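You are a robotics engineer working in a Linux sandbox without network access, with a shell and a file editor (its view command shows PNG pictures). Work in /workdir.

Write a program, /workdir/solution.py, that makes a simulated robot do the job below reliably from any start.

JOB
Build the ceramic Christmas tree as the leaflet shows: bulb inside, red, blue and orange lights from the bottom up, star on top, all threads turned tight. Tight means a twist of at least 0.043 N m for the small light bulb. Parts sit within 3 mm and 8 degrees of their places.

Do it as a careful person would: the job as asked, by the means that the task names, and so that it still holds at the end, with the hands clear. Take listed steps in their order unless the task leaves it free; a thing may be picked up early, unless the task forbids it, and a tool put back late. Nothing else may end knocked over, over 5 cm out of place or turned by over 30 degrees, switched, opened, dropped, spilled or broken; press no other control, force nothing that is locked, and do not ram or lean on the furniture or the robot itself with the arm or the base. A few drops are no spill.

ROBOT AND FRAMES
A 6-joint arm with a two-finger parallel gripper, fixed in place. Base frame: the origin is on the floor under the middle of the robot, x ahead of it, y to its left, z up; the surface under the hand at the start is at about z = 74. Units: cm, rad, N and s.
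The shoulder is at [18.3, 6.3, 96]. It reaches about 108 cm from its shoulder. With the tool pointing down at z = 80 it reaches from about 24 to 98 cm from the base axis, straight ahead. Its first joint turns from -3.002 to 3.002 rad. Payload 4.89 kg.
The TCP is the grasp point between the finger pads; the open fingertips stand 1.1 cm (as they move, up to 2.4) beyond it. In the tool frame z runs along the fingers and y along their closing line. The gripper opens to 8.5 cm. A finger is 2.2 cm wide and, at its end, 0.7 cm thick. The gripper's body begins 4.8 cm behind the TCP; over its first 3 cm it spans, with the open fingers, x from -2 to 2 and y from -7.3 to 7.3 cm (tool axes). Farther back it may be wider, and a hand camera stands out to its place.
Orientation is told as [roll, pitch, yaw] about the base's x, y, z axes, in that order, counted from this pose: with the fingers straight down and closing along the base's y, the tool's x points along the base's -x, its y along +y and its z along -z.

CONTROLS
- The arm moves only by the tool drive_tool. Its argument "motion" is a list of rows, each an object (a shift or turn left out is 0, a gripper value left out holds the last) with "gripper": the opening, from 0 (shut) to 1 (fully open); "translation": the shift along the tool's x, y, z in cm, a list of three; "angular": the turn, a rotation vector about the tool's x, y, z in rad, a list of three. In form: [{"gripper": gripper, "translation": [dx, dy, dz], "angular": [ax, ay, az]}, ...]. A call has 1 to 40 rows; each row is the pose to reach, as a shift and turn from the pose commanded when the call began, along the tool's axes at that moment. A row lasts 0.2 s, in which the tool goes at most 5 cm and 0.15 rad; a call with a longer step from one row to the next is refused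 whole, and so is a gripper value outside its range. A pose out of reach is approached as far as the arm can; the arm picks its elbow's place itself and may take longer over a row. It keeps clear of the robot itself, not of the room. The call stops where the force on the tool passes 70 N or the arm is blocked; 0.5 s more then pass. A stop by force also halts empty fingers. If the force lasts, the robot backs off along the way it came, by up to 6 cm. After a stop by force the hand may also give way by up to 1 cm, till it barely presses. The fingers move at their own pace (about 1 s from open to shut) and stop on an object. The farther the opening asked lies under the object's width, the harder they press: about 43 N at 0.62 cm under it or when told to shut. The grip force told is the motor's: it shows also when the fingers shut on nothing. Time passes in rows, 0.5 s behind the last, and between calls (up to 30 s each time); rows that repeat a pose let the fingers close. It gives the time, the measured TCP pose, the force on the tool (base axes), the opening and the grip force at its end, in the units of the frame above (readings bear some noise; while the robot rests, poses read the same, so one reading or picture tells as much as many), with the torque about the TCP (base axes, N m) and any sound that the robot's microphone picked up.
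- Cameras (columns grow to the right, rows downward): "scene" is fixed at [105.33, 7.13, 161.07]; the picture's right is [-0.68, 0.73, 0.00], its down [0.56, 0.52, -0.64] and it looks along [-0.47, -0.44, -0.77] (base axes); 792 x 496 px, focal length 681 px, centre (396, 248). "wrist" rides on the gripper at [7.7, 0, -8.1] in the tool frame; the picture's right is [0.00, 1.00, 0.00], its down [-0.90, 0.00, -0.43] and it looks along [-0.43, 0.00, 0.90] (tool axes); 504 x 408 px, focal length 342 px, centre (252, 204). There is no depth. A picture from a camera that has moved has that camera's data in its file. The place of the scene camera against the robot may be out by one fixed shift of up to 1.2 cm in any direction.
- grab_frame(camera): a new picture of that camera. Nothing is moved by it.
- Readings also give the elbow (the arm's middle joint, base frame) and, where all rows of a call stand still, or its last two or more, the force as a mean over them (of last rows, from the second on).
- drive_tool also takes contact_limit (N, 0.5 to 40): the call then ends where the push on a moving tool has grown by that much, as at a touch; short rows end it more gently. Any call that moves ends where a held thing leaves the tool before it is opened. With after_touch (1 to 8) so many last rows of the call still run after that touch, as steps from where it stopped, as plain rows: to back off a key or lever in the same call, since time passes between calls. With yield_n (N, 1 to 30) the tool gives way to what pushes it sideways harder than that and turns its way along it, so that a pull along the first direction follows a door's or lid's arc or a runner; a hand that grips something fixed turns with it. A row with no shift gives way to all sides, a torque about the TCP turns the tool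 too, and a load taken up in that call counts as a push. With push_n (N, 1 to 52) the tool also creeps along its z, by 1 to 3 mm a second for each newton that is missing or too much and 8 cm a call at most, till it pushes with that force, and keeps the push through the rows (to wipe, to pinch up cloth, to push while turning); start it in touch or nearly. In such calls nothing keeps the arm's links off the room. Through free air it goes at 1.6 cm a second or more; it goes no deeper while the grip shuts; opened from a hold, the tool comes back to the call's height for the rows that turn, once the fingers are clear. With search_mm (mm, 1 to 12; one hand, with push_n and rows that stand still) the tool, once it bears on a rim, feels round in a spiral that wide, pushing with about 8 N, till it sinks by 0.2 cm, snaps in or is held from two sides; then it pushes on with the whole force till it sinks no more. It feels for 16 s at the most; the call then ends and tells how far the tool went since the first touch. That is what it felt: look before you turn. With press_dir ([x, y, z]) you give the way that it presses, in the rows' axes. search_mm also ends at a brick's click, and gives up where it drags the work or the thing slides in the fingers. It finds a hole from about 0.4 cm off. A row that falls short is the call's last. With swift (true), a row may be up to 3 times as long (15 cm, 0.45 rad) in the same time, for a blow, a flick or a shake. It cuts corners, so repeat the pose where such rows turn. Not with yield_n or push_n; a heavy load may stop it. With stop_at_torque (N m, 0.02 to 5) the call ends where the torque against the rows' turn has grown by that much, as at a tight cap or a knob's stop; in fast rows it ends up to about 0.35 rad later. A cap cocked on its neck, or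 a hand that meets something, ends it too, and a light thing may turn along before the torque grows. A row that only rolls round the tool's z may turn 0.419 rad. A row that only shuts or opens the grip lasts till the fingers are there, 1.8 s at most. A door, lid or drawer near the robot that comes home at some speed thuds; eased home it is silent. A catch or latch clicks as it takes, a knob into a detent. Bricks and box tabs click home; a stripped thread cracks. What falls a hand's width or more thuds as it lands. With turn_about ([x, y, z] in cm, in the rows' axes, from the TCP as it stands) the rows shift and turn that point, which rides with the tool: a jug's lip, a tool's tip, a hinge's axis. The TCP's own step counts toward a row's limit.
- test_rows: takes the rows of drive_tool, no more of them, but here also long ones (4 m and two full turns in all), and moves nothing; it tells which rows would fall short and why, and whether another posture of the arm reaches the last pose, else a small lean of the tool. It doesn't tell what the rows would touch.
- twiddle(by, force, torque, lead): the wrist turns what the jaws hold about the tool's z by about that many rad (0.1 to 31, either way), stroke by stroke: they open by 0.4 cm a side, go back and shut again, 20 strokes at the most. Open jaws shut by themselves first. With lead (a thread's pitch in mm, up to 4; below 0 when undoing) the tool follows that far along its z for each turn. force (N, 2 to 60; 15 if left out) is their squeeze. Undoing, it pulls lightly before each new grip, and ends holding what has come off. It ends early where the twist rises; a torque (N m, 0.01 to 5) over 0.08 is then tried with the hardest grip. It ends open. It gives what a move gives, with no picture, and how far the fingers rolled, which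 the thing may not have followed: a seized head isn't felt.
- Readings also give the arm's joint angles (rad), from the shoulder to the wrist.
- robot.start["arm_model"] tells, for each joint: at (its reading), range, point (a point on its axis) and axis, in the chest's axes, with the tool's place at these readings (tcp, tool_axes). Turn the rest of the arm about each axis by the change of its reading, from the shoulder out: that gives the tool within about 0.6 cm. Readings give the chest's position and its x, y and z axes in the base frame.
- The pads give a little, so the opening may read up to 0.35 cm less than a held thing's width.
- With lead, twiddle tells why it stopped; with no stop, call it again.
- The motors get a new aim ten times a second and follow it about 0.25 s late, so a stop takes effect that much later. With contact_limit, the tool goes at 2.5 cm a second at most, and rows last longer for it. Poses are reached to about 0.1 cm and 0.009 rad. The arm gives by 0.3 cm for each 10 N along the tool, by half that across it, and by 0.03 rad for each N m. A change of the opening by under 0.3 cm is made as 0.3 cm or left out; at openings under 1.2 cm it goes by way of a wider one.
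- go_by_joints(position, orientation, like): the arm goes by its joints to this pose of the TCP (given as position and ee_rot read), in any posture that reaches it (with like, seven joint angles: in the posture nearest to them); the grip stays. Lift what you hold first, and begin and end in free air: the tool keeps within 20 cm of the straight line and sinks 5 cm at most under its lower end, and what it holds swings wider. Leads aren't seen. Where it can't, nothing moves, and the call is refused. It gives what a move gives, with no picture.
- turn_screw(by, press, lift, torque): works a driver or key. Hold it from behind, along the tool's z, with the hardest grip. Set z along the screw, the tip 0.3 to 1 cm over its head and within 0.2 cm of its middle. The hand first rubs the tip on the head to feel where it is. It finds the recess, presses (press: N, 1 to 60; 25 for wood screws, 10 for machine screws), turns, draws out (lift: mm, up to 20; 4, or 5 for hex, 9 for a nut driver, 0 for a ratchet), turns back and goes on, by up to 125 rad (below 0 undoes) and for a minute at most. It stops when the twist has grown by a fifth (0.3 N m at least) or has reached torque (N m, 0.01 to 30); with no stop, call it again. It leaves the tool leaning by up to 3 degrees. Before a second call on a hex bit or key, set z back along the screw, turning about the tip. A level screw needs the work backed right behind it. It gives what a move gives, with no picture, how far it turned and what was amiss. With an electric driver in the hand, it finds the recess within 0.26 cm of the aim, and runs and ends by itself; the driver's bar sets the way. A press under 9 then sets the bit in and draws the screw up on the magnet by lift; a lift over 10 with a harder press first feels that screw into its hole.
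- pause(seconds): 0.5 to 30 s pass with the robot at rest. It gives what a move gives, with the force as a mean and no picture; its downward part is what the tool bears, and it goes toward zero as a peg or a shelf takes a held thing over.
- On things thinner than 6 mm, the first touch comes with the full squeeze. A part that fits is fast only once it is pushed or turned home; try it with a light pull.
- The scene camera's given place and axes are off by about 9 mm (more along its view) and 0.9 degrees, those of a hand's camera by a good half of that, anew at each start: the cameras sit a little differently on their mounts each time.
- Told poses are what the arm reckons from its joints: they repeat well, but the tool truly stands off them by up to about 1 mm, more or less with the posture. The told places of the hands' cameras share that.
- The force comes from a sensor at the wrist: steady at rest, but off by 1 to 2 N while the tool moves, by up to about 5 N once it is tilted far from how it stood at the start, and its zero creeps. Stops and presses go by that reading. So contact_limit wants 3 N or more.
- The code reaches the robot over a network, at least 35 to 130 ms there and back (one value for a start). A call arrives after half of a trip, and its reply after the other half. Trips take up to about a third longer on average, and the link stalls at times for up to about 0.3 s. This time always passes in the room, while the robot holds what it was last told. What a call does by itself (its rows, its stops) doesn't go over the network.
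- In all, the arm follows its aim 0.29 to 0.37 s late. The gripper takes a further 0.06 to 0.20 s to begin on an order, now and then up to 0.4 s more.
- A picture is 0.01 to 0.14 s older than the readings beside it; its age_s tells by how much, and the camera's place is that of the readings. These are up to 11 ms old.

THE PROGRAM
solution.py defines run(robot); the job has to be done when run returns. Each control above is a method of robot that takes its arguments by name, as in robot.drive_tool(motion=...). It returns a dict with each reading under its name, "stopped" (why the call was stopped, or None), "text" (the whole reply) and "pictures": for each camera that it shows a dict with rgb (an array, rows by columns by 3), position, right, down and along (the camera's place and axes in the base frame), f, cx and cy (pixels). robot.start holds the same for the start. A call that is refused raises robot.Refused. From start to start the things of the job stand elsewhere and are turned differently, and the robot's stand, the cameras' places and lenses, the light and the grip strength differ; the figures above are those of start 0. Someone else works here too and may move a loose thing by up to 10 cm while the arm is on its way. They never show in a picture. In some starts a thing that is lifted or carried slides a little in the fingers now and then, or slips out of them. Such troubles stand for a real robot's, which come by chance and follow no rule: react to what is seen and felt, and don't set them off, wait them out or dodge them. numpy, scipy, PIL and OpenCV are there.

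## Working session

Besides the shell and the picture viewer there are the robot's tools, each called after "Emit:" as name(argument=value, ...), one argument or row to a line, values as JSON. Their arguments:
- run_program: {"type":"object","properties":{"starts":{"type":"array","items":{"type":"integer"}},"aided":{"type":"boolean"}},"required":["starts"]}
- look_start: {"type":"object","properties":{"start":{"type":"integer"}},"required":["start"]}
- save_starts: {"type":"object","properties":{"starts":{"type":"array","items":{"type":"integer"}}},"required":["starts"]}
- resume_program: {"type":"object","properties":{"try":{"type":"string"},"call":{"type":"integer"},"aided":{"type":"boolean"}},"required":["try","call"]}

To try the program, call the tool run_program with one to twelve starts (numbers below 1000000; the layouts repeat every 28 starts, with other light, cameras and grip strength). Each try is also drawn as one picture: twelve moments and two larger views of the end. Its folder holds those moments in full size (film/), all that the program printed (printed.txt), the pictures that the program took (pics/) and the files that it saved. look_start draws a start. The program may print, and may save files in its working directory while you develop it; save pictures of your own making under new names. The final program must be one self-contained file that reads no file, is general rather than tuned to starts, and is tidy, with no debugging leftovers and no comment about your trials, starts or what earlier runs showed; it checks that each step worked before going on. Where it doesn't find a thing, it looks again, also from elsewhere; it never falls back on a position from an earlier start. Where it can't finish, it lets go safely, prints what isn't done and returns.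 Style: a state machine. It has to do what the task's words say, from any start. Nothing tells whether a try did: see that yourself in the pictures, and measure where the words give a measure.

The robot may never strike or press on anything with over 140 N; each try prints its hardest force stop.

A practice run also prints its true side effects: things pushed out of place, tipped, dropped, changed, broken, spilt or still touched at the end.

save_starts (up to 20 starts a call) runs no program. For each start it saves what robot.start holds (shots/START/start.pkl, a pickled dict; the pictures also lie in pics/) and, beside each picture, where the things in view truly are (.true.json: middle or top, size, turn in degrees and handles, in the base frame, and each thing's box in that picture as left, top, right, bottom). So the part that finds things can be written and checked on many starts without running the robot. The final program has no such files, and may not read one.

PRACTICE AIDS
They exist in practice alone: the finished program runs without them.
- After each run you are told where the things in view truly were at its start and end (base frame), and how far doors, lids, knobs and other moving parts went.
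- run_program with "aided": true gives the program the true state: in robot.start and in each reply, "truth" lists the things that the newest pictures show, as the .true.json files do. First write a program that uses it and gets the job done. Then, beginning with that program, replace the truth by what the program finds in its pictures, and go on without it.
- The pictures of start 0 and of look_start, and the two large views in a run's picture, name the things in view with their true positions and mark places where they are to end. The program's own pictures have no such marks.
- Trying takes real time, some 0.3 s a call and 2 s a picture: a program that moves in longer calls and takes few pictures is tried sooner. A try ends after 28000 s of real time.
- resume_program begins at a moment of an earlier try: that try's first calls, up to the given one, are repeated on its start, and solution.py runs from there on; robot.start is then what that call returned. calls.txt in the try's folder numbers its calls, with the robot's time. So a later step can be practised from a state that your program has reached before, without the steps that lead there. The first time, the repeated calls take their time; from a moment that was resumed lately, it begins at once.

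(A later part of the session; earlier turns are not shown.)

View /workdir/tmp/a.png

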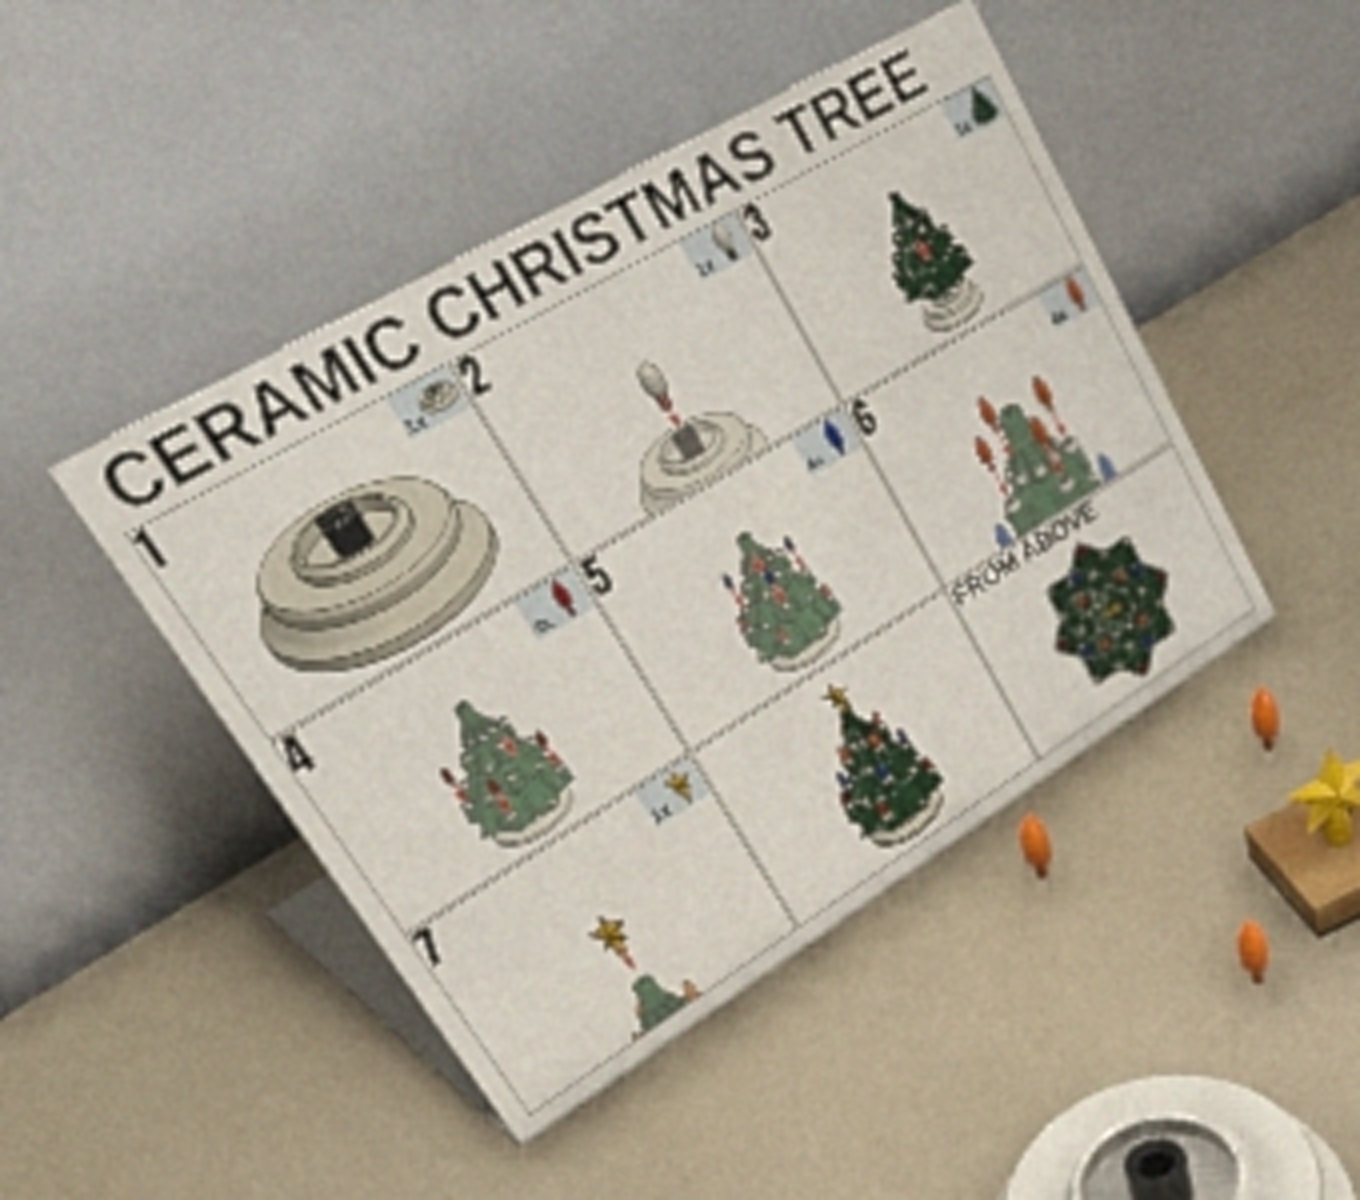

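View /workdir/tmp/m0.png

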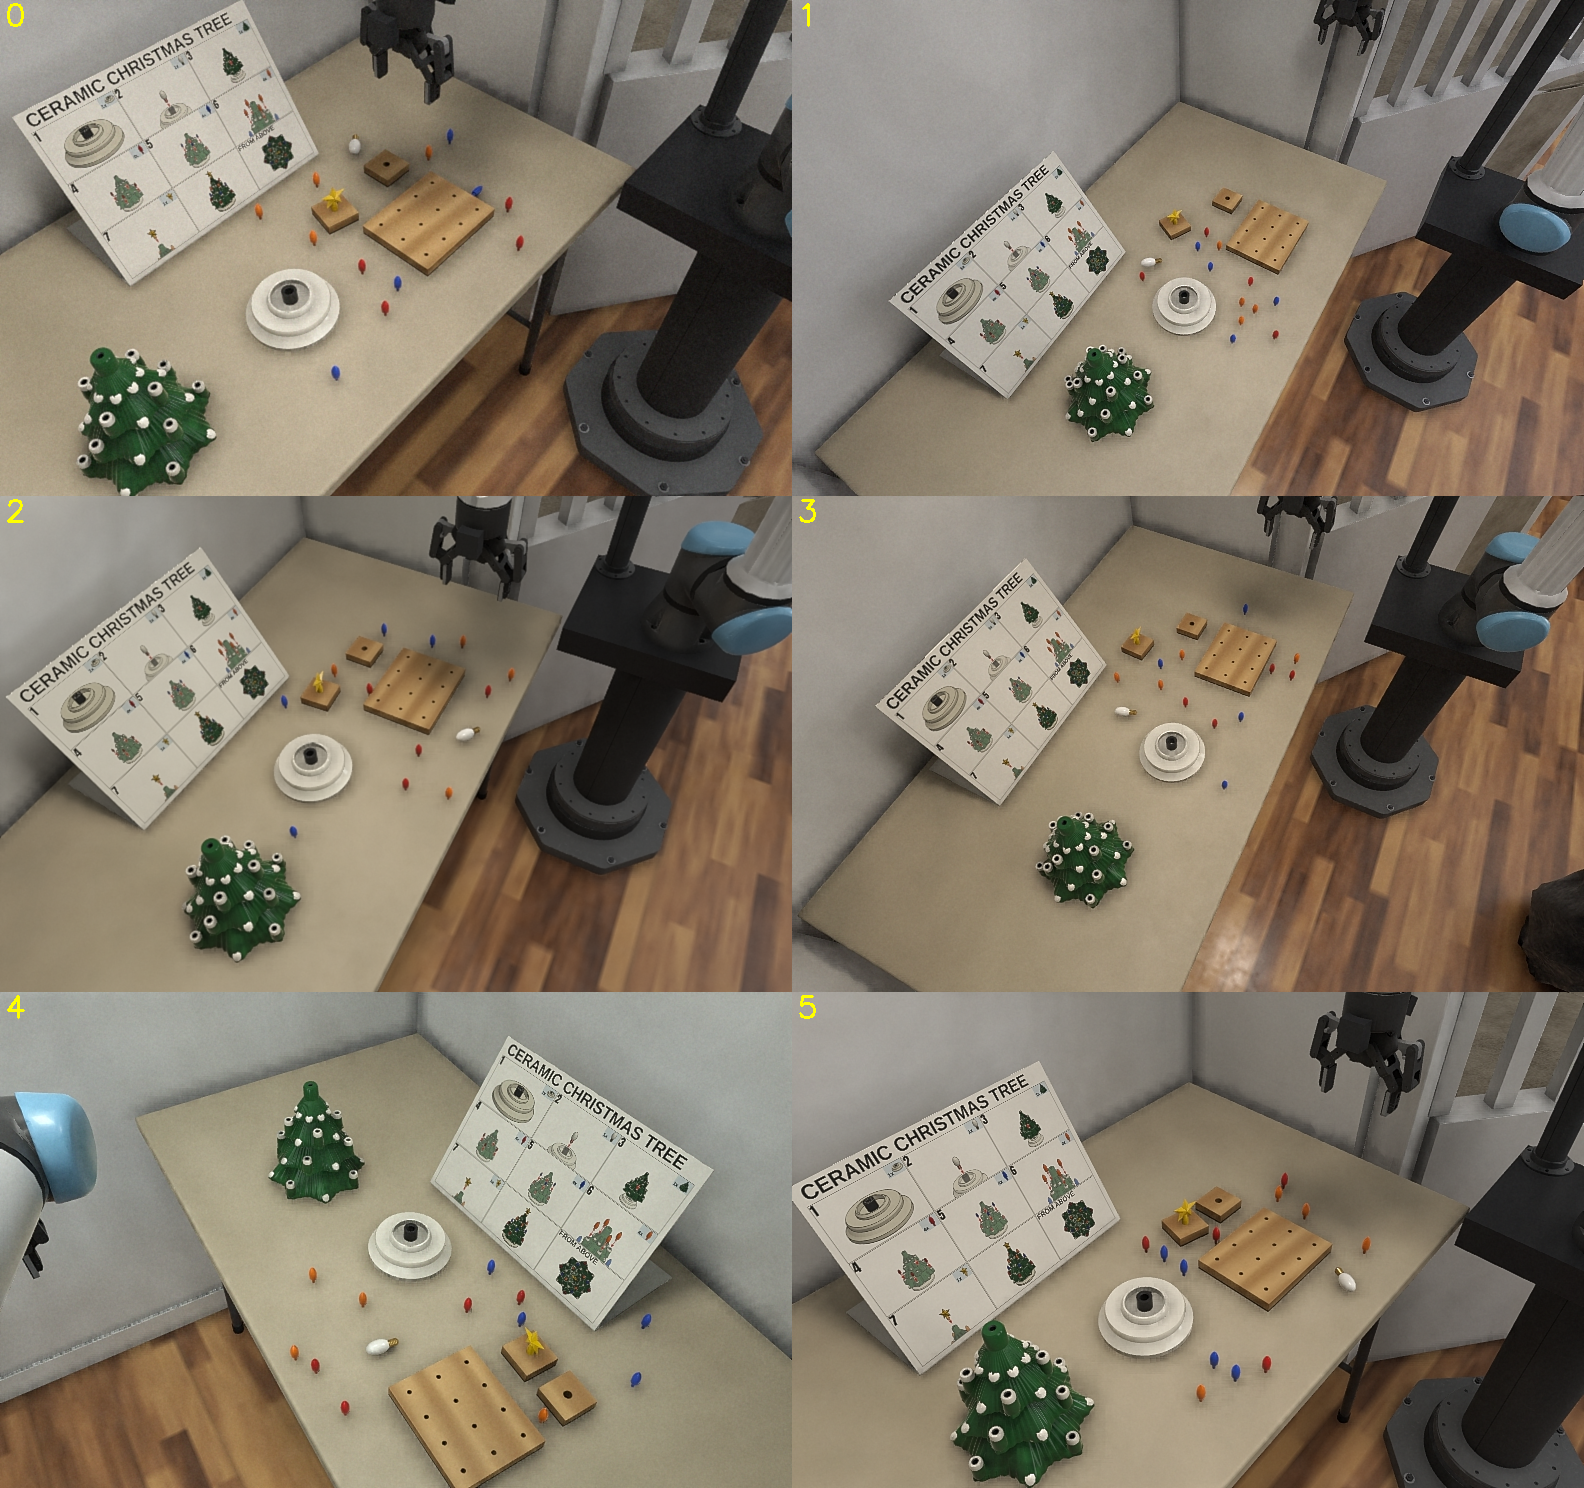

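View /workdir/tmp/m6.png

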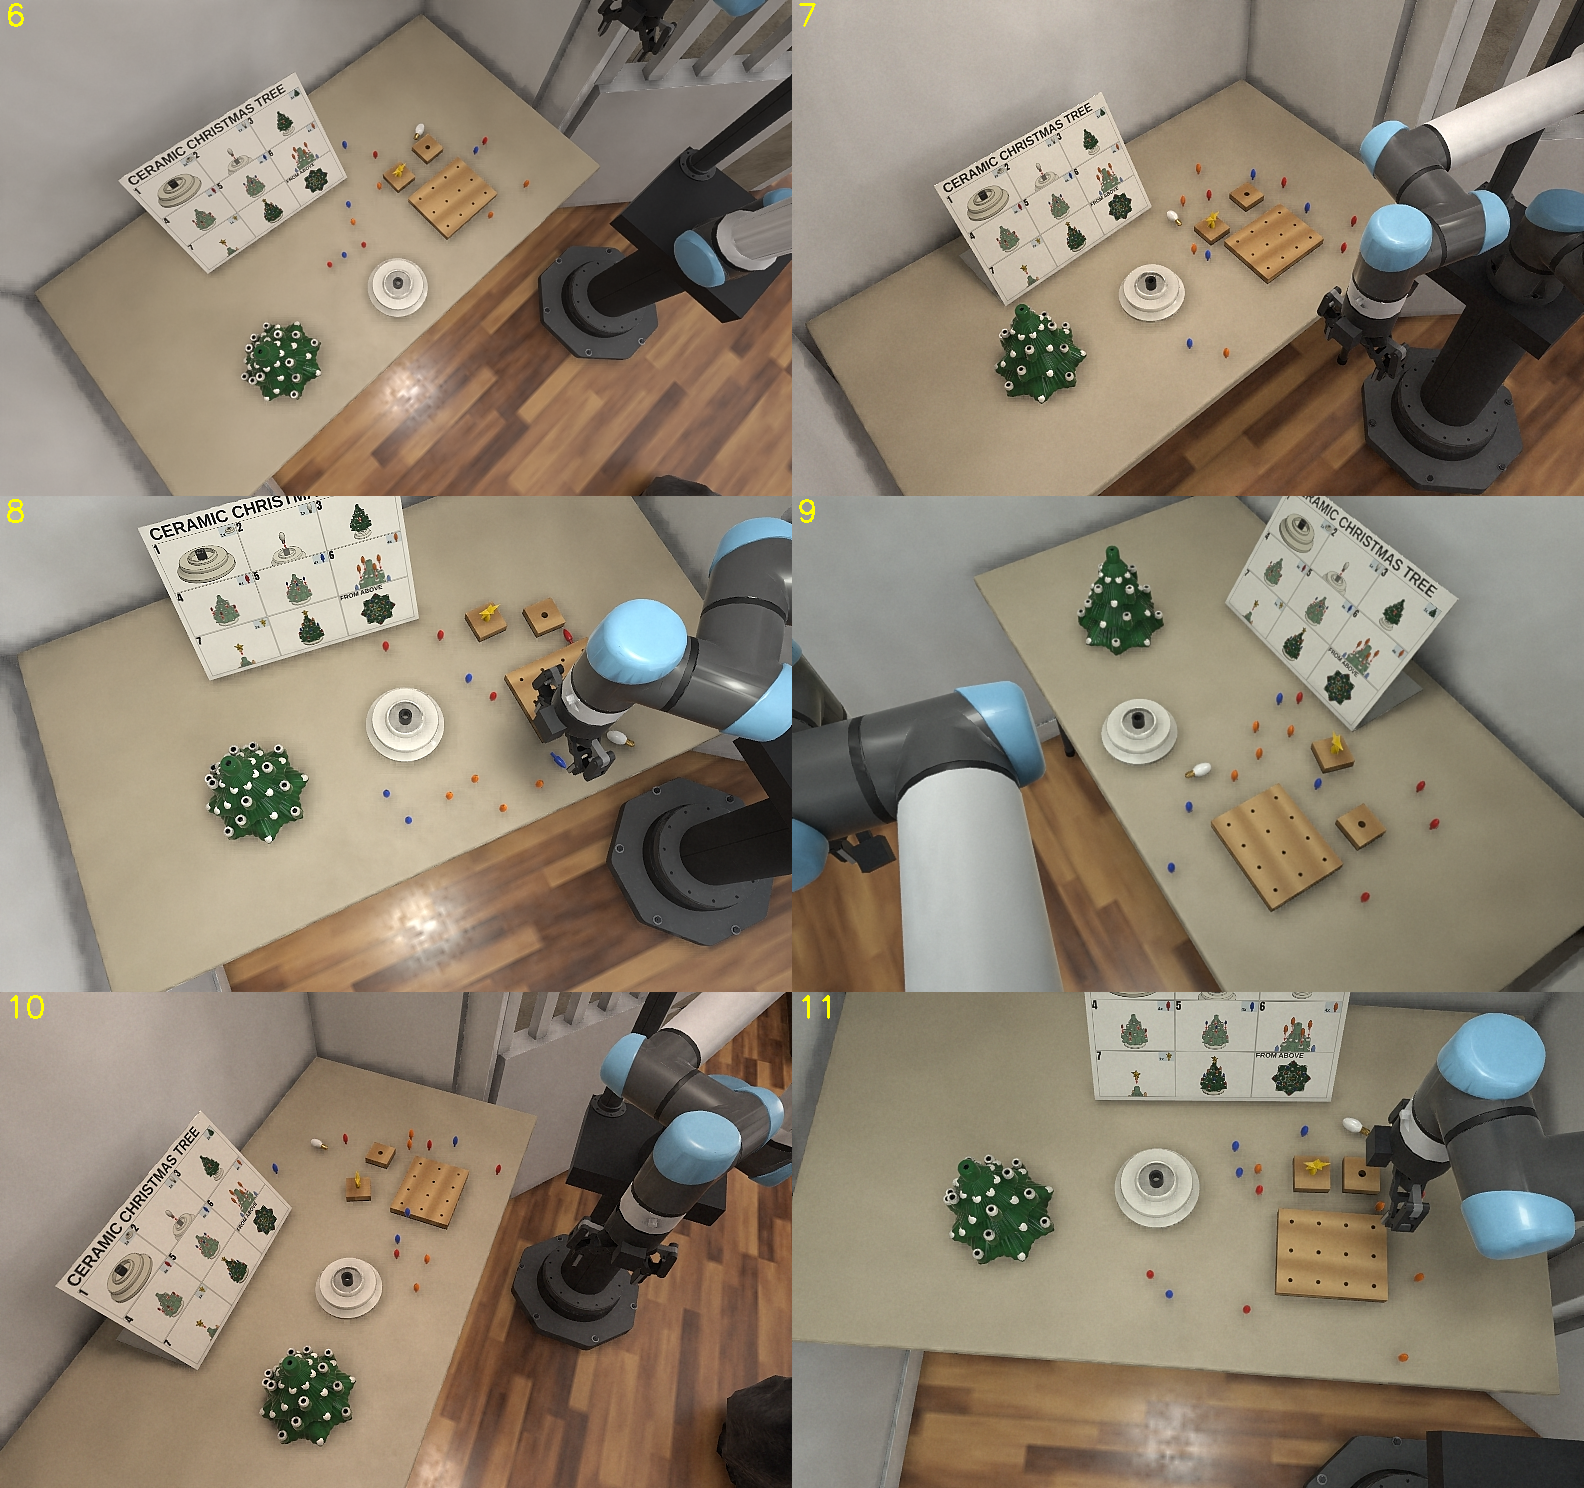

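View /workdir/tmp/m12.png

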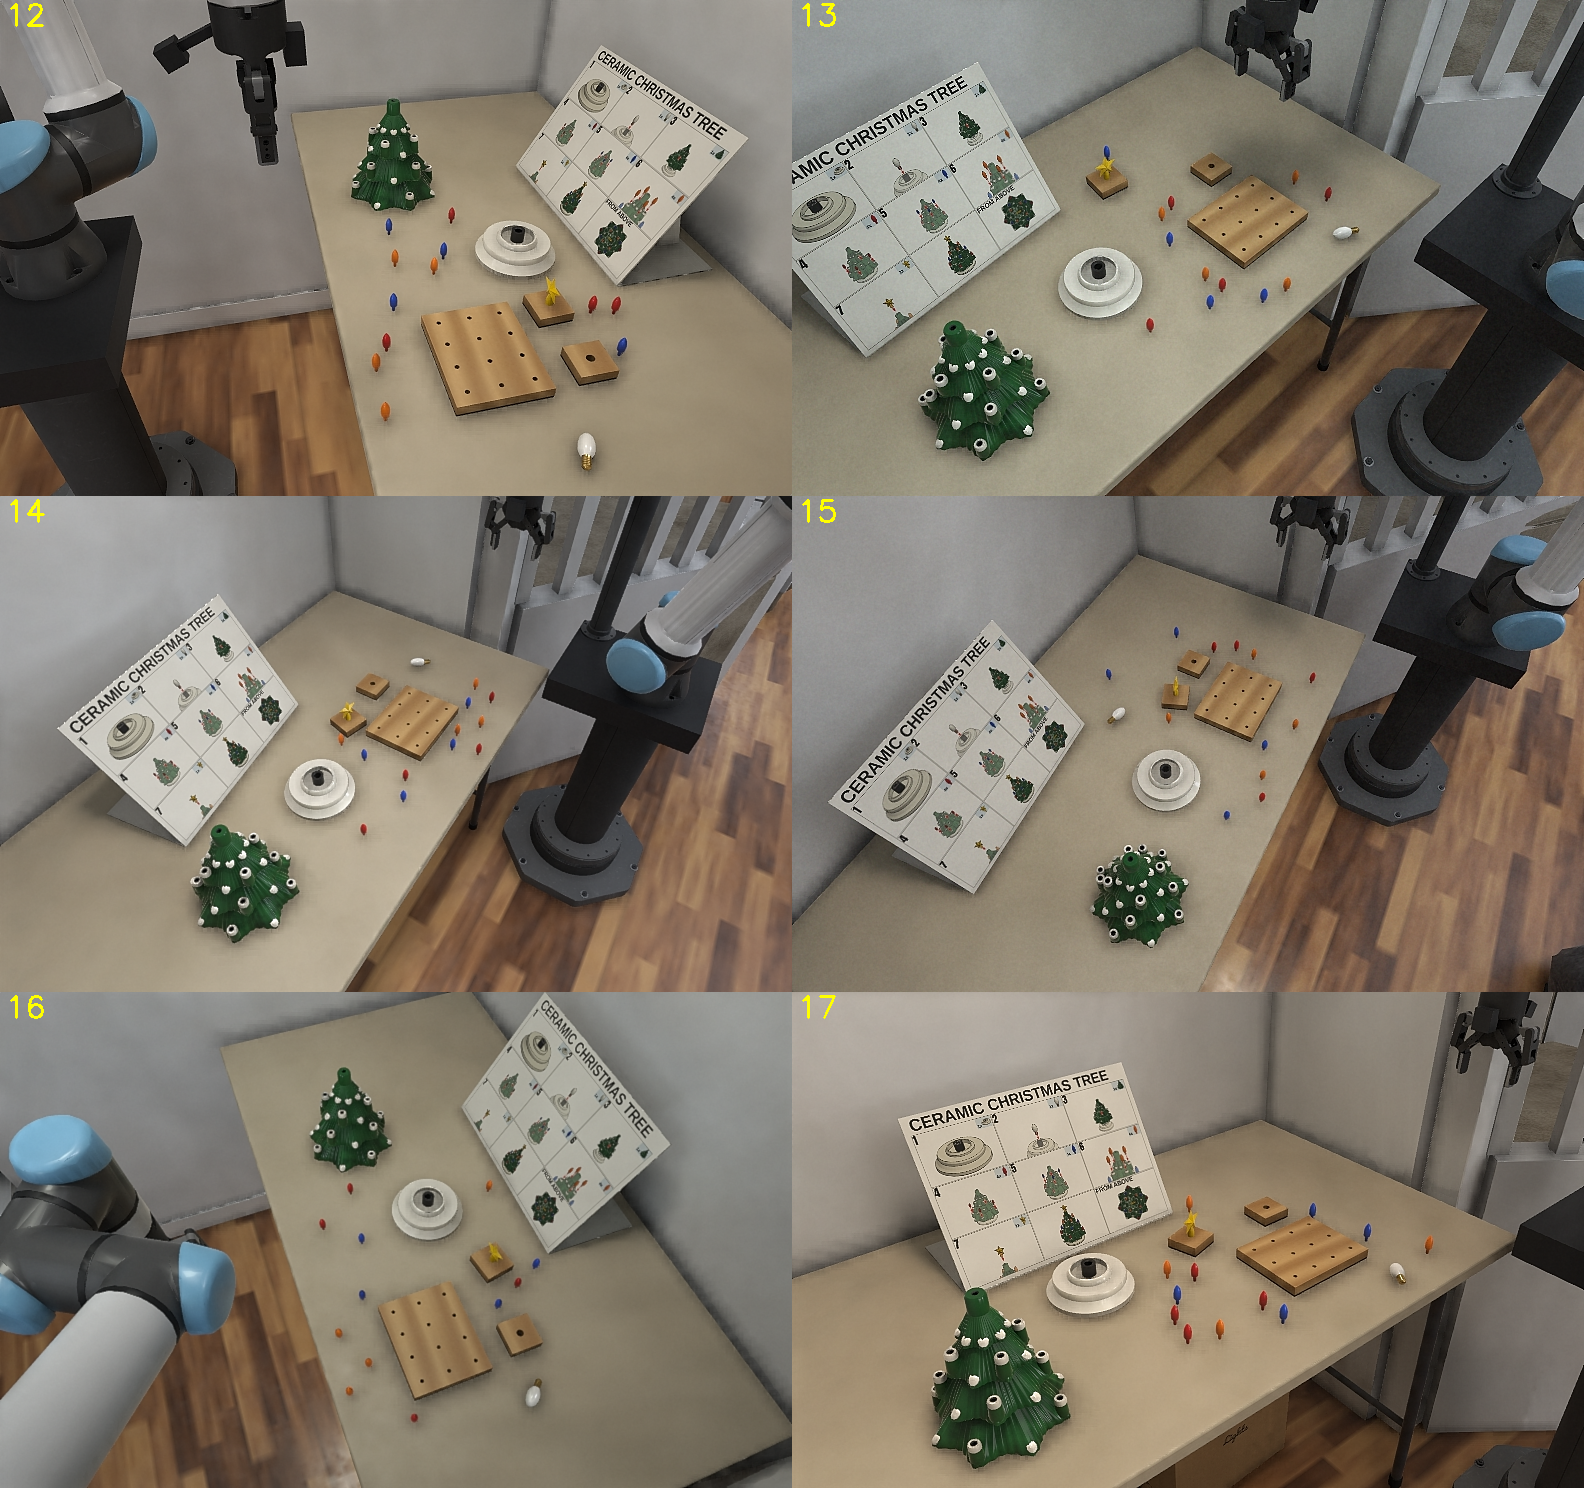

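View /workdir/tmp/m18.png

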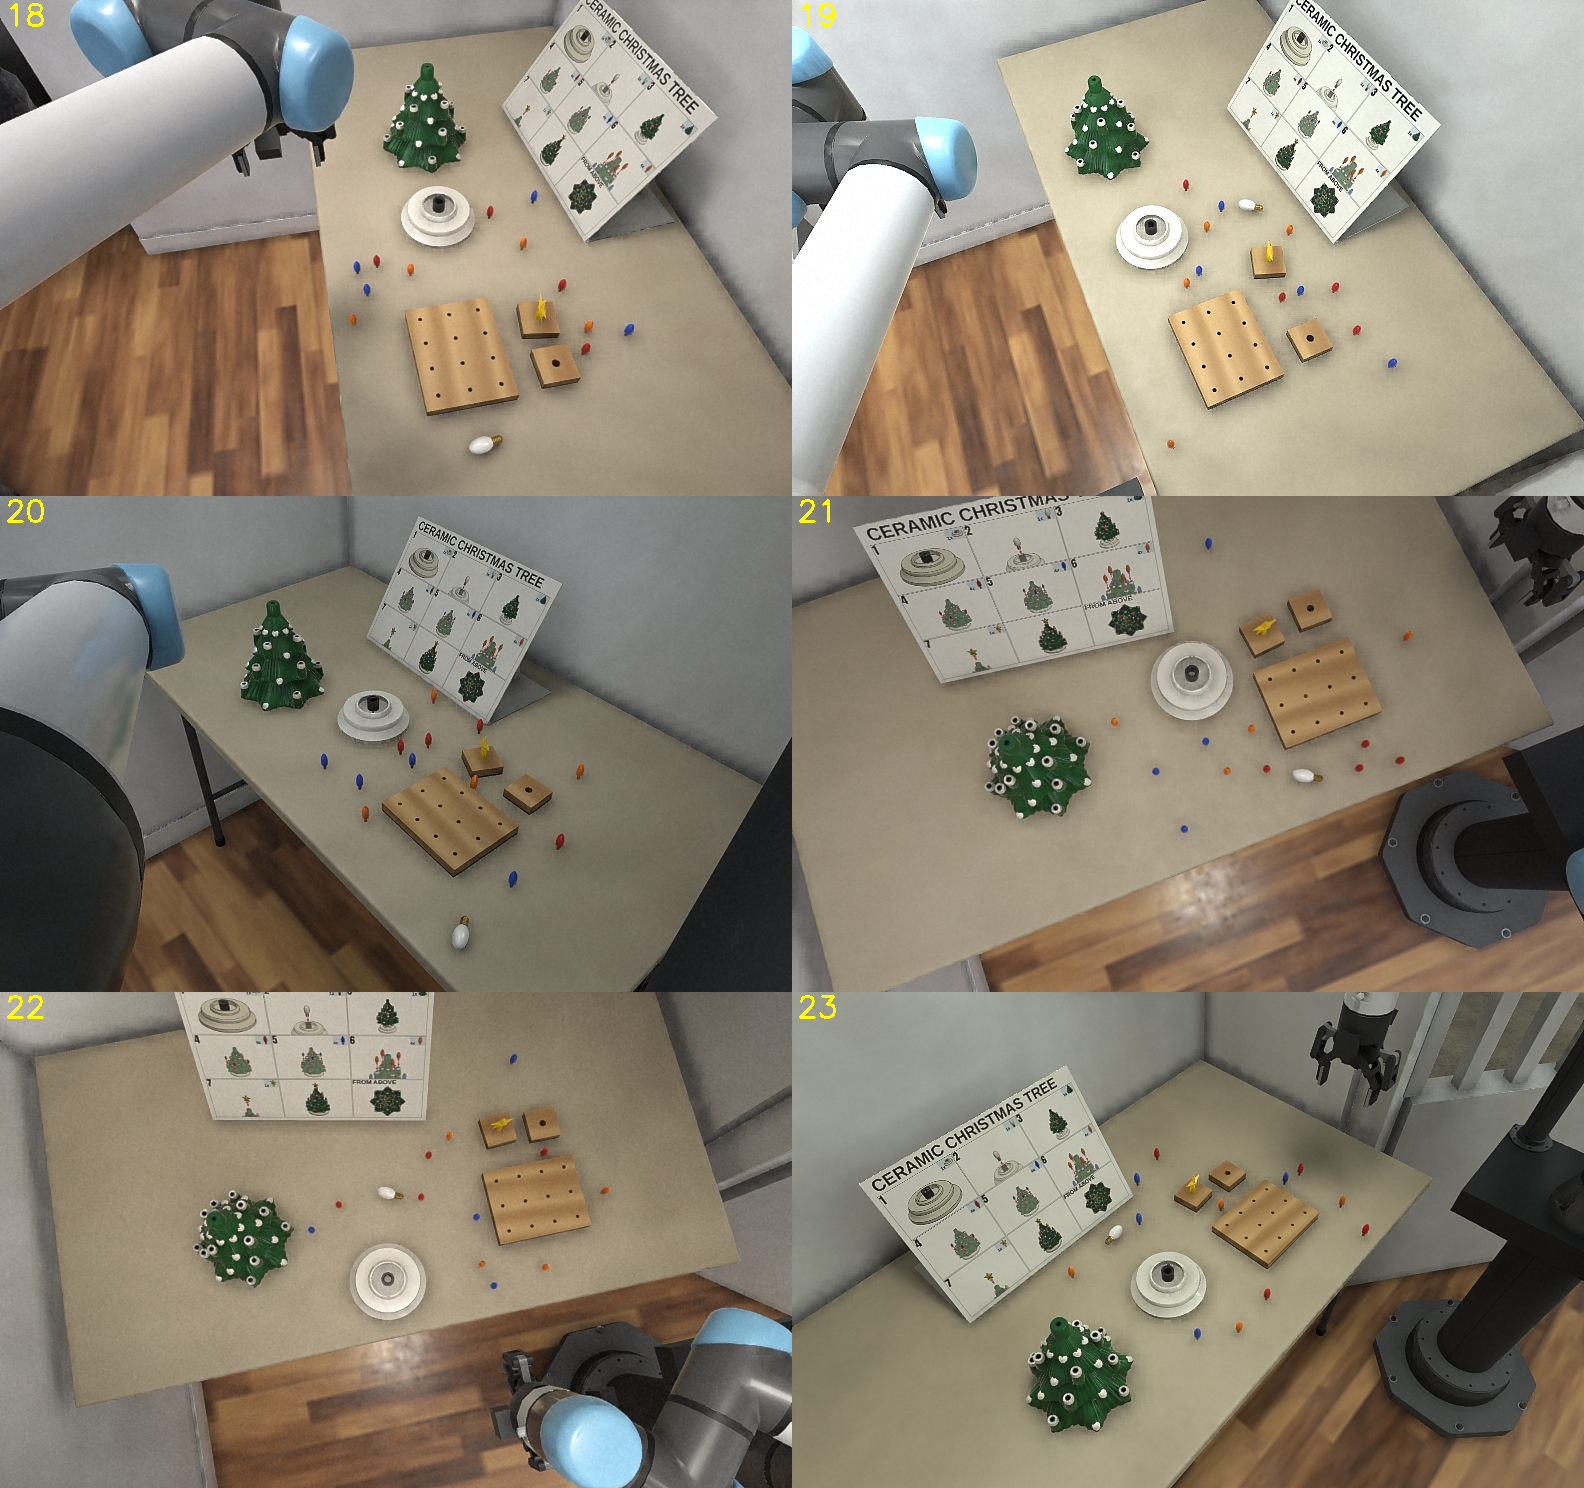

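View /workdir/tmp/m24.png

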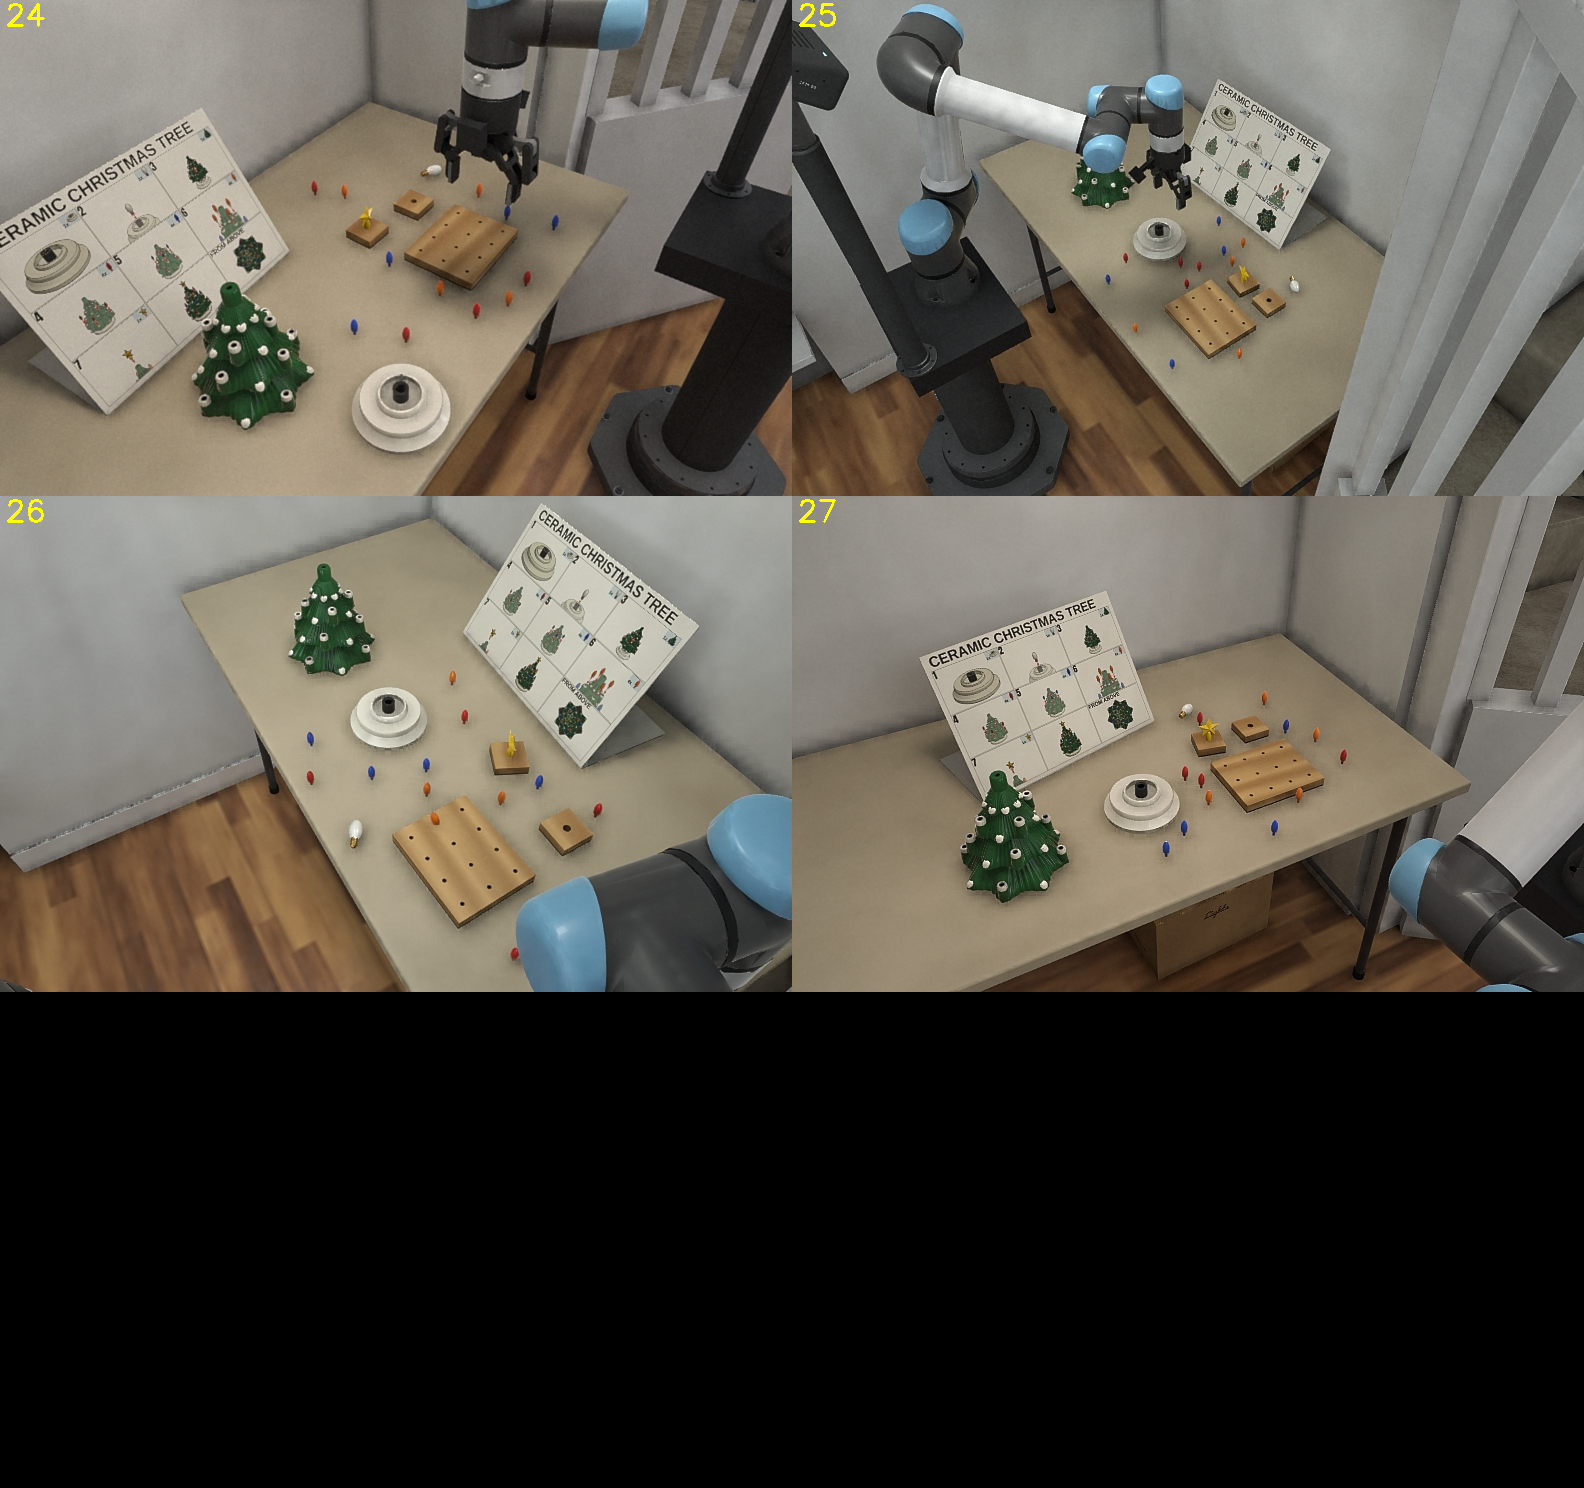

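```bash
cd /workdir
cat > dev/base.py <<'E'
import numpy as np, cv2, pickle, json
from scipy.spatial.transform import Rotation as Rot
R0=np.diag([-1.,1.,-1.])
def rv(v): return Rot.from_rotvec(v).as_matrix()
def rlog(R): return Rot.from_matrix(R).as_rotvec()
def Rz(a): return rv([0,0,a])
def unit(v): v=np.asarray(v,float); return v/np.linalg.norm(v)
def down(yaw,tilt=0.):
    """camera sits behind (opposite the heading); tilt>0 points the fingers towards the heading"""
    return Rz(yaw)@rv([0,-tilt,0])@R0
class Arm:
    def __init__(s,robot):
        s.robot=robot; s.take(robot.start); s.cp,s.cR=s.p.copy(),s.R.copy(); s.log=[]
    def take(s,r):
        s.r=r; s.p=np.array(r['position'],float); s.R=Rot.from_euler('xyz',r['ee_rot']).as_matrix()@R0
        s.q=np.array(r['joint angles']); return r
    def rows(s,p,R,step=4.5,astep=0.14,g=None):
        d=s.cR.T@(np.asarray(p)-s.cp); w=rlog(s.cR.T@R)
        n=max(1,int(np.ceil(max(np.linalg.norm(d)/step,np.linalg.norm(w)/astep))))
        rows=[{'translation':(d*k/n).tolist(),'angular':(w*k/n).tolist()} for k in range(1,n+1)]
        if g is not None:
            for r in rows: r['gripper']=g
        return rows
    def move(s,p,R=None,step=4.5,astep=0.14,g=None,hold=0,**kw):
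        R=s.cR if R is None else R
        rows=s.rows(p,R,step,astep,g); rows+= [rows[-1]]*hold
        r=s.take(s.robot.drive_tool(motion=rows,**kw))
        if r['stopped']: s.cp,s.cR=s.p.copy(),s.R.copy()
        else: s.cp,s.cR=np.array(p,float),R.copy()
        print('move t=%.1f'%r['clock'],np.round(p,2),'err',np.round(s.p-p,2),np.round(rlog(s.R@R.T),3),'F',r['contact_force'],'op',r['opening'],r['grip_force'],r['stopped'],list(r.get('pictures',{})))
        return r
    def grip(s,w,hold=0):
        r=s.take(s.robot.drive_tool(motion=[{'gripper':w/8.5}]*(1+hold)))
        print('grip t=%.1f'%r['clock'],w,'op',r['opening'],r['grip_force'],'F',r['contact_force'],r['stopped']); return r
    def snap(s,name,cam='wrist'):
        r=s.robot.grab_frame(camera=cam); pic=r['pictures'][cam]
        pickle.dump({k:v for k,v in r.items()},open(f'{name}.pkl','wb'))
        cv2.imwrite(f'{name}.png',pic['rgb'][:,:,::-1]); return r
CAMP=np.array([7.7,0,-8.1]); CAMA=unit([-0.43,0,0.9])
def lookpose(target,dist,yaw,tilt):
    R=down(yaw,tilt); c=np.asarray(target,float)-dist*(R@CAMA)
    return c-R@CAMP,R
def truth(r,name): return [t for t in (r['truth']['things'] if isinstance(r['truth'],dict) else r['truth']) if name in t['name']]
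E
cat dev/base.py > solution.py; cat >> solution.py <<'E'
def run(robot):
    a=Arm(robot); st=robot.start
    print(type(st['truth']), str(st['truth'])[:600])
    foot=np.array(truth(st,'foot')[0]['centre']); 
    tree=np.array([t for t in truth(st,'tree') if t['name']=='ceramic tree'][0]['centre'])
    bulb=np.array(truth(st,'bulb')[0]['centre']); star=np.array(truth(st,'star')[0]['centre'])
    r=a.move(a.p+[0,0,3]); print(r['text']); print(r.keys())
    r=a.snap('e0'); print(r['text']); print(r.keys())
    a.move(*lookpose(foot,20,-0.7,0)); a.snap('foot0')
    a.move(*lookpose(foot+[0,0,1],19,-0.7,0.5)); a.snap('foot1')
    a.move(a.p+[0,0,10])
    a.move(*lookpose(tree+[0,0,1],30,-1.0,0.6)); a.snap('tree0')
    a.move(*lookpose(tree+[0,0,6],24,-0.7,0.8)); a.snap('tree1')
    a.move(*lookpose(tree+[0,0,4],28,-0.7,1.0)); a.snap('tree2')
    a.move([60,-50,105],down(-1.2))
    a.move(*lookpose(bulb,17,-1.2,0)); a.snap('bulb0')
    a.move(a.p+[0,0,10])
    a.move(*lookpose(star,18,-1.57,0.3)); a.snap('star0')
    a.move(a.p+[0,0,10])
    a.move(*lookpose([63.5,-75,78],20,-1.57,0.2)); a.snap('leaf0')
    a.move(*lookpose([68,-78,84],28,-1.57,0.2)); a.snap('leaf1')
    a.snap('sc','scene')
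E
```

```text
(no output)
```

Emit:
run_program(
  starts=[5],
  aided=true,
)

```text
start 5: the program ran to its end; ended at 26 s after 25 calls; force stops 0; side effects: none; picture: runs/004_start5/film.png
truly, at the start (base frame, cm): ceramic tree foot middle [64.3, -49.1, 76.8], turned 3.0 degrees; ceramic tree middle [87.4, -49.0, 83.9], turned -167.0 degrees; red peg light middle [23.7, -52.6, 75.9], turned -164.0 degrees; red peg light middle [43.9, -52.4, 75.9], turned 133.0 degrees; red peg light middle [53.5, -59.8, 75.9], turned -41.0 degrees; red peg light middle [59.6, -30.0, 75.9], turned -24.0 degrees; blue peg light middle [63.9, -35.9, 75.9], turned -179.0 degrees; blue peg light middle [63.6, -32.3, 75.9], turned -78.0 degrees; blue peg light middle [53.1, -55.9, 75.9], turned -158.0 degrees; blue peg light middle [53.3, -51.3, 75.9], turned -82.0 degrees; orange peg light middle [28.4, -44.6, 75.9], turned 24.0 degrees; orange peg light middle [69.2, -33.7, 75.9], turned 160.0 degrees; orange peg light middle [27.6, -51.1, 75.9], turned -128.0 degrees; orange peg light middle [29.0, -32.0, 75.9], turned -76.0 degrees; tree star middle [45.1, -58.5, 78.1], turned 166.0 degrees; small light bulb middle [37.4, -30.8, 75.1], turned -118.0 degrees
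truly, at the end (base frame, cm): ceramic tree foot middle [64.3, -49.1, 76.8], turned 3.0 degrees; ceramic tree middle [87.4, -49.0, 83.9], turned -167.0 degrees; red peg light middle [23.7, -52.6, 75.9], turned -164.0 degrees; red peg light middle [43.9, -52.4, 75.9], turned 133.0 degrees; red peg light middle [53.5, -59.8, 75.9], turned -41.0 degrees; red peg light middle [59.6, -30.0, 75.9], turned -24.0 degrees; blue peg light middle [63.9, -35.9, 75.9], turned -179.0 degrees; blue peg light middle [63.6, -32.3, 75.9], turned -78.0 degrees; blue peg light middle [53.1, -55.9, 75.9], turned -158.0 degrees; blue peg light middle [53.3, -51.3, 75.9], turned -82.0 degrees; orange peg light middle [28.4, -44.6, 75.9], turned 24.0 degrees; orange peg light middle [69.2, -33.7, 75.9], turned 160.0 degrees; orange peg light middle [27.6, -51.1, 75.9], turned -128.0 degrees; orange peg light middle [29.0, -32.0, 75.9], turned -76.0 degrees; tree star middle [45.1, -58.5, 78.1], turned 166.0 degrees; small light bulb middle [37.4, -30.8, 75.1], turned -118.0 degrees
3, 1.3, 3.8], 'yaw': 133.0, 'tilt': 0, 'foot_top_z': [74.0, 77.8]}, {'name': 'red peg light', 'centre': [53.5, -59.
move t=0.9 [ 34.86 -36.3  108.31] err [ 0.02 -0.01  0.05] [-0.002  0.     0.   ] F [0.7, 0.7, -0.3] op 8.53 0.0 None []
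clock: 0.9
position: [34.88, -36.31, 108.36]
ee_rot: [-0.004, 0.0, 0.0]
contact_force: [0.7, 0.7, -0.3]
ft_torque: [-0.09, 0.1, -0.02]
opening: 8.53
grip_force: 0.0
joint angles: [-1.19, -0.105, 0.0, 1.822, 1.721, 1.573, -1.19]
elbow: [5.0, 4.4, 138.3]
joints allow a turn about the tool's z of: [4.189, -1.745]
chest position: [0.01, 0.01, 96.0]
chest axes: [[1.0, 0.0, 0.0], [0.0, 1.0, 0.0], [0.0, 0.0, 1.0]]
dict_keys(['stopped', 'text', 'clock', 'position', 'ee_rot', 'contact_force', 'ft_torque', 'opening', 'grip_force', 'joint angles', 'elbow', "joints allow a turn about the tool's z of", 'chest position', 'chest axes', 'truth', 'pictures'])
taken
dict_keys(['stopped', 'text', 'taken', 'truth', 'pictures'])
move t=3.5 [ 63.59 -48.51  86.75] err [ 0.02  0.02 -0.03] [0.002 0.005 0.002] F [0.2, -0.2, -0.3] op 8.53 0.0 None []
move t=5.0 [ 60.65 -46.03  85.5 ] err [-0.01 -0.02  0.03] [-0.001  0.002  0.003] F [1.1, 0.7, -0.7] op 8.53 0.1 None []
move t=6.4 [ 60.64 -46.05  95.53] err [-0.01 -0.01  0.01] [-0.     0.005  0.002] F [1.4, 0.9, -0.1] op 8.53 0.1 None []
move t=8.9 [ 79.28 -36.35  97.6 ] err [-0.08 -0.06 -0.07] [-0.002 -0.005  0.   ] F [0.3, 0.4, 0.3] op 8.53 0.1 None []
move t=11.1 [ 78.55 -41.55  97.45] err [-0.03 -0.02 -0.02] [-0.002  0.     0.001] F [1.2, 1.3, -0.4] op 8.53 0.1 None []
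move t=12.2 [ 74.55 -38.17  93.5 ] err [-0.03  0.    0.03] [-0.    -0.003  0.001] F [1.4, 0.5, -0.1] op 8.53 0.1 None []
move t=14.5 [ 60 -50 105] err [-0.03  0.06  0.03] [-0.003 -0.006  0.004] F [1.0, 0.7, -0.2] op 8.53 0.1 None []
move t=17.2 [ 37.53 -31.15  82.34] err [-0.02  0.01  0.05] [-0.001 -0.003 -0.001] F [0.6, 0.9, -0.1] op 8.53 0.1 None []
move t=18.5 [ 37.51 -31.14  92.39] err [0.   0.04 0.05] [ 0.    -0.001 -0.005] F [0.4, 0.0, -0.8] op 8.53 0.0 None []
move t=20.4 [ 45.1  -56.04  85.86] err [-0.02 -0.03 -0.  ] [ 0.005  0.005 -0.   ] F [-0.1, 0.5, 0.4] op 8.53 0.1 None []
move t=21.7 [ 45.08 -56.07  95.86] err [0.01 0.07 0.02] [0.001 0.003 0.002] F [0.0, 0.2, 0.2] op 8.53 0.0 None []
move t=23.7 [ 63.5  -72.12  87.56] err [-0.03  0.01 -0.  ] [-0.004  0.002 -0.001] F [0.1, 0.2, 0.1] op 8.53 0.1 None []
move t=25.9 [ 67.99 -70.31  99.95] err [-1.45 -0.46 -3.63] [-0.006 -0.    -0.001] F [-0.1, 0.3, 0.2] op 8.53 0.0 None []
```

```bash
cd /workdir; ls runs/004_start5 runs/004_start5/pics runs/004_start5/film; cat runs/004_start5/calls.txt | head -8; head -c 700 runs/004_start5/printed.txt; cat > dev/tile.py <<'E'
import sys,cv2,numpy as np
# tile.py out scale cols files...
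out,sc,cols=sys.argv[1],float(sys.argv[2]),int(sys.argv[3]); ims=[]
for f in sys.argv[4:]:
    crop=None
    if ':' in f: f,c=f.split(':'); crop=list(map(int,c.split(',')))
    im=cv2.imread(f)
    if crop: im=im[crop[1]:crop[3],crop[0]:crop[2]]
    im=cv2.resize(im,None,fx=sc,fy=sc,interpolation=cv2.INTER_CUBIC if sc>1 else cv2.INTER_AREA)
    cv2.putText(im,f.split('/')[-1][:-4],(3,14),0,.5,(0,255,255),1); ims.append(im)
h=max(i.shape[0] for i in ims); w=max(i.shape[1] for i in ims)
rows=-(-len(ims)//cols); o=np.zeros((rows*h,cols*w,3),np.uint8)
for k,i in enumerate(ims): o[k//cols*h:k//cols*h+i.shape[0],k%cols*w:k%cols*w+i.shape[1]]=i
cv2.imwrite(out,o)
E
D=$(dirname $(find runs/004_start5 -name foot0.png)); echo $D; python3 dev/tile.py tmp/a.png 1 3 $D/{foot0,foot1,tree0,tree1,tree2,bulb0,star0,leaf0,leaf1}.png
```

```text
runs/004_start5:
bulb0.pkl
bulb0.png
calls.txt
e0.pkl
e0.png
film
film.png
foot0.pkl
foot0.png
foot1.pkl
foot1.png
leaf0.pkl
leaf0.png
leaf1.pkl
leaf1.png
pics
printed.txt
sc.pkl
sc.png
solution.py
star0.pkl
star0.png
tree0.pkl
tree0.png
tree1.pkl
tree1.png
tree2.pkl
tree2.png

runs/004_start5/film:
00_0s.png
01_5s.png
02_5s.png
03_11s.png
04_11s.png
05_17s.png
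06_17s.png
07_24s.png
08_24s.png
09_26s.png
10_26s.png
11_26s.png

runs/004_start5/pics:
000_scene.json
000_scene.png
000_wrist.json
000_wrist.png
002_wrist.json
002_wrist.png
004_wrist.json
004_wrist.png
007_wrist.json
007_wrist.png
010_wrist.json
010_wrist.png
013_wrist.json
013_wrist.png
015_wrist.json
015_wrist.png
019_wrist.json
019_wrist.png
022_wrist.json
022_wrist.png
026_wrist.json
026_wrist.png
028_wrist.json
028_wrist.png
029_scene.json
029_scene.png
1 0.9 s drive_tool
2 0.9 s grab_frame
3 3.5 s drive_tool
4 3.6 s grab_frame
5 5.0 s drive_tool
6 5.1 s grab_frame
7 6.4 s drive_tool
8 8.9 s drive_tool
<class 'list'> [{'name': 'ceramic tree foot', 'centre': [64.3, -49.1, 76.8], 'size': [14.4, 14.4, 5.7], 'yaw': 3.0, 'tilt': 0, 'foot_top_z': [74.0, 79.7]}, {'name': 'ceramic tree', 'centre': [87.4, -49.0, 83.9], 'size': [18.8, 18.8, 19.9], 'yaw': -167.0, 'tilt': 0, 'foot_top_z': [74.0, 93.9]}, {'name': 'red peg light', 'centre': [23.7, -52.6, 75.9], 'size': [1.3, 1.3, 3.8], 'yaw': -164.0, 'tilt': 0, 'foot_top_z': [74.0, 77.8]}, {'name': 'red peg light', 'centre': [43.9, -52.4, 75.9], 'size': [1.3, 1.3, 3.8], 'yaw': 133.0, 'tilt': 0, 'foot_top_z': [74.0, 77.8]}, {'name': 'red peg light', 'centre': [53.5, -59.
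move t=0.9 [ 34.86 -36.3  108.31] err [ 0.02 -0.01  0.05] [-0.002  0.     0.   ] F [runs/004_start5
```

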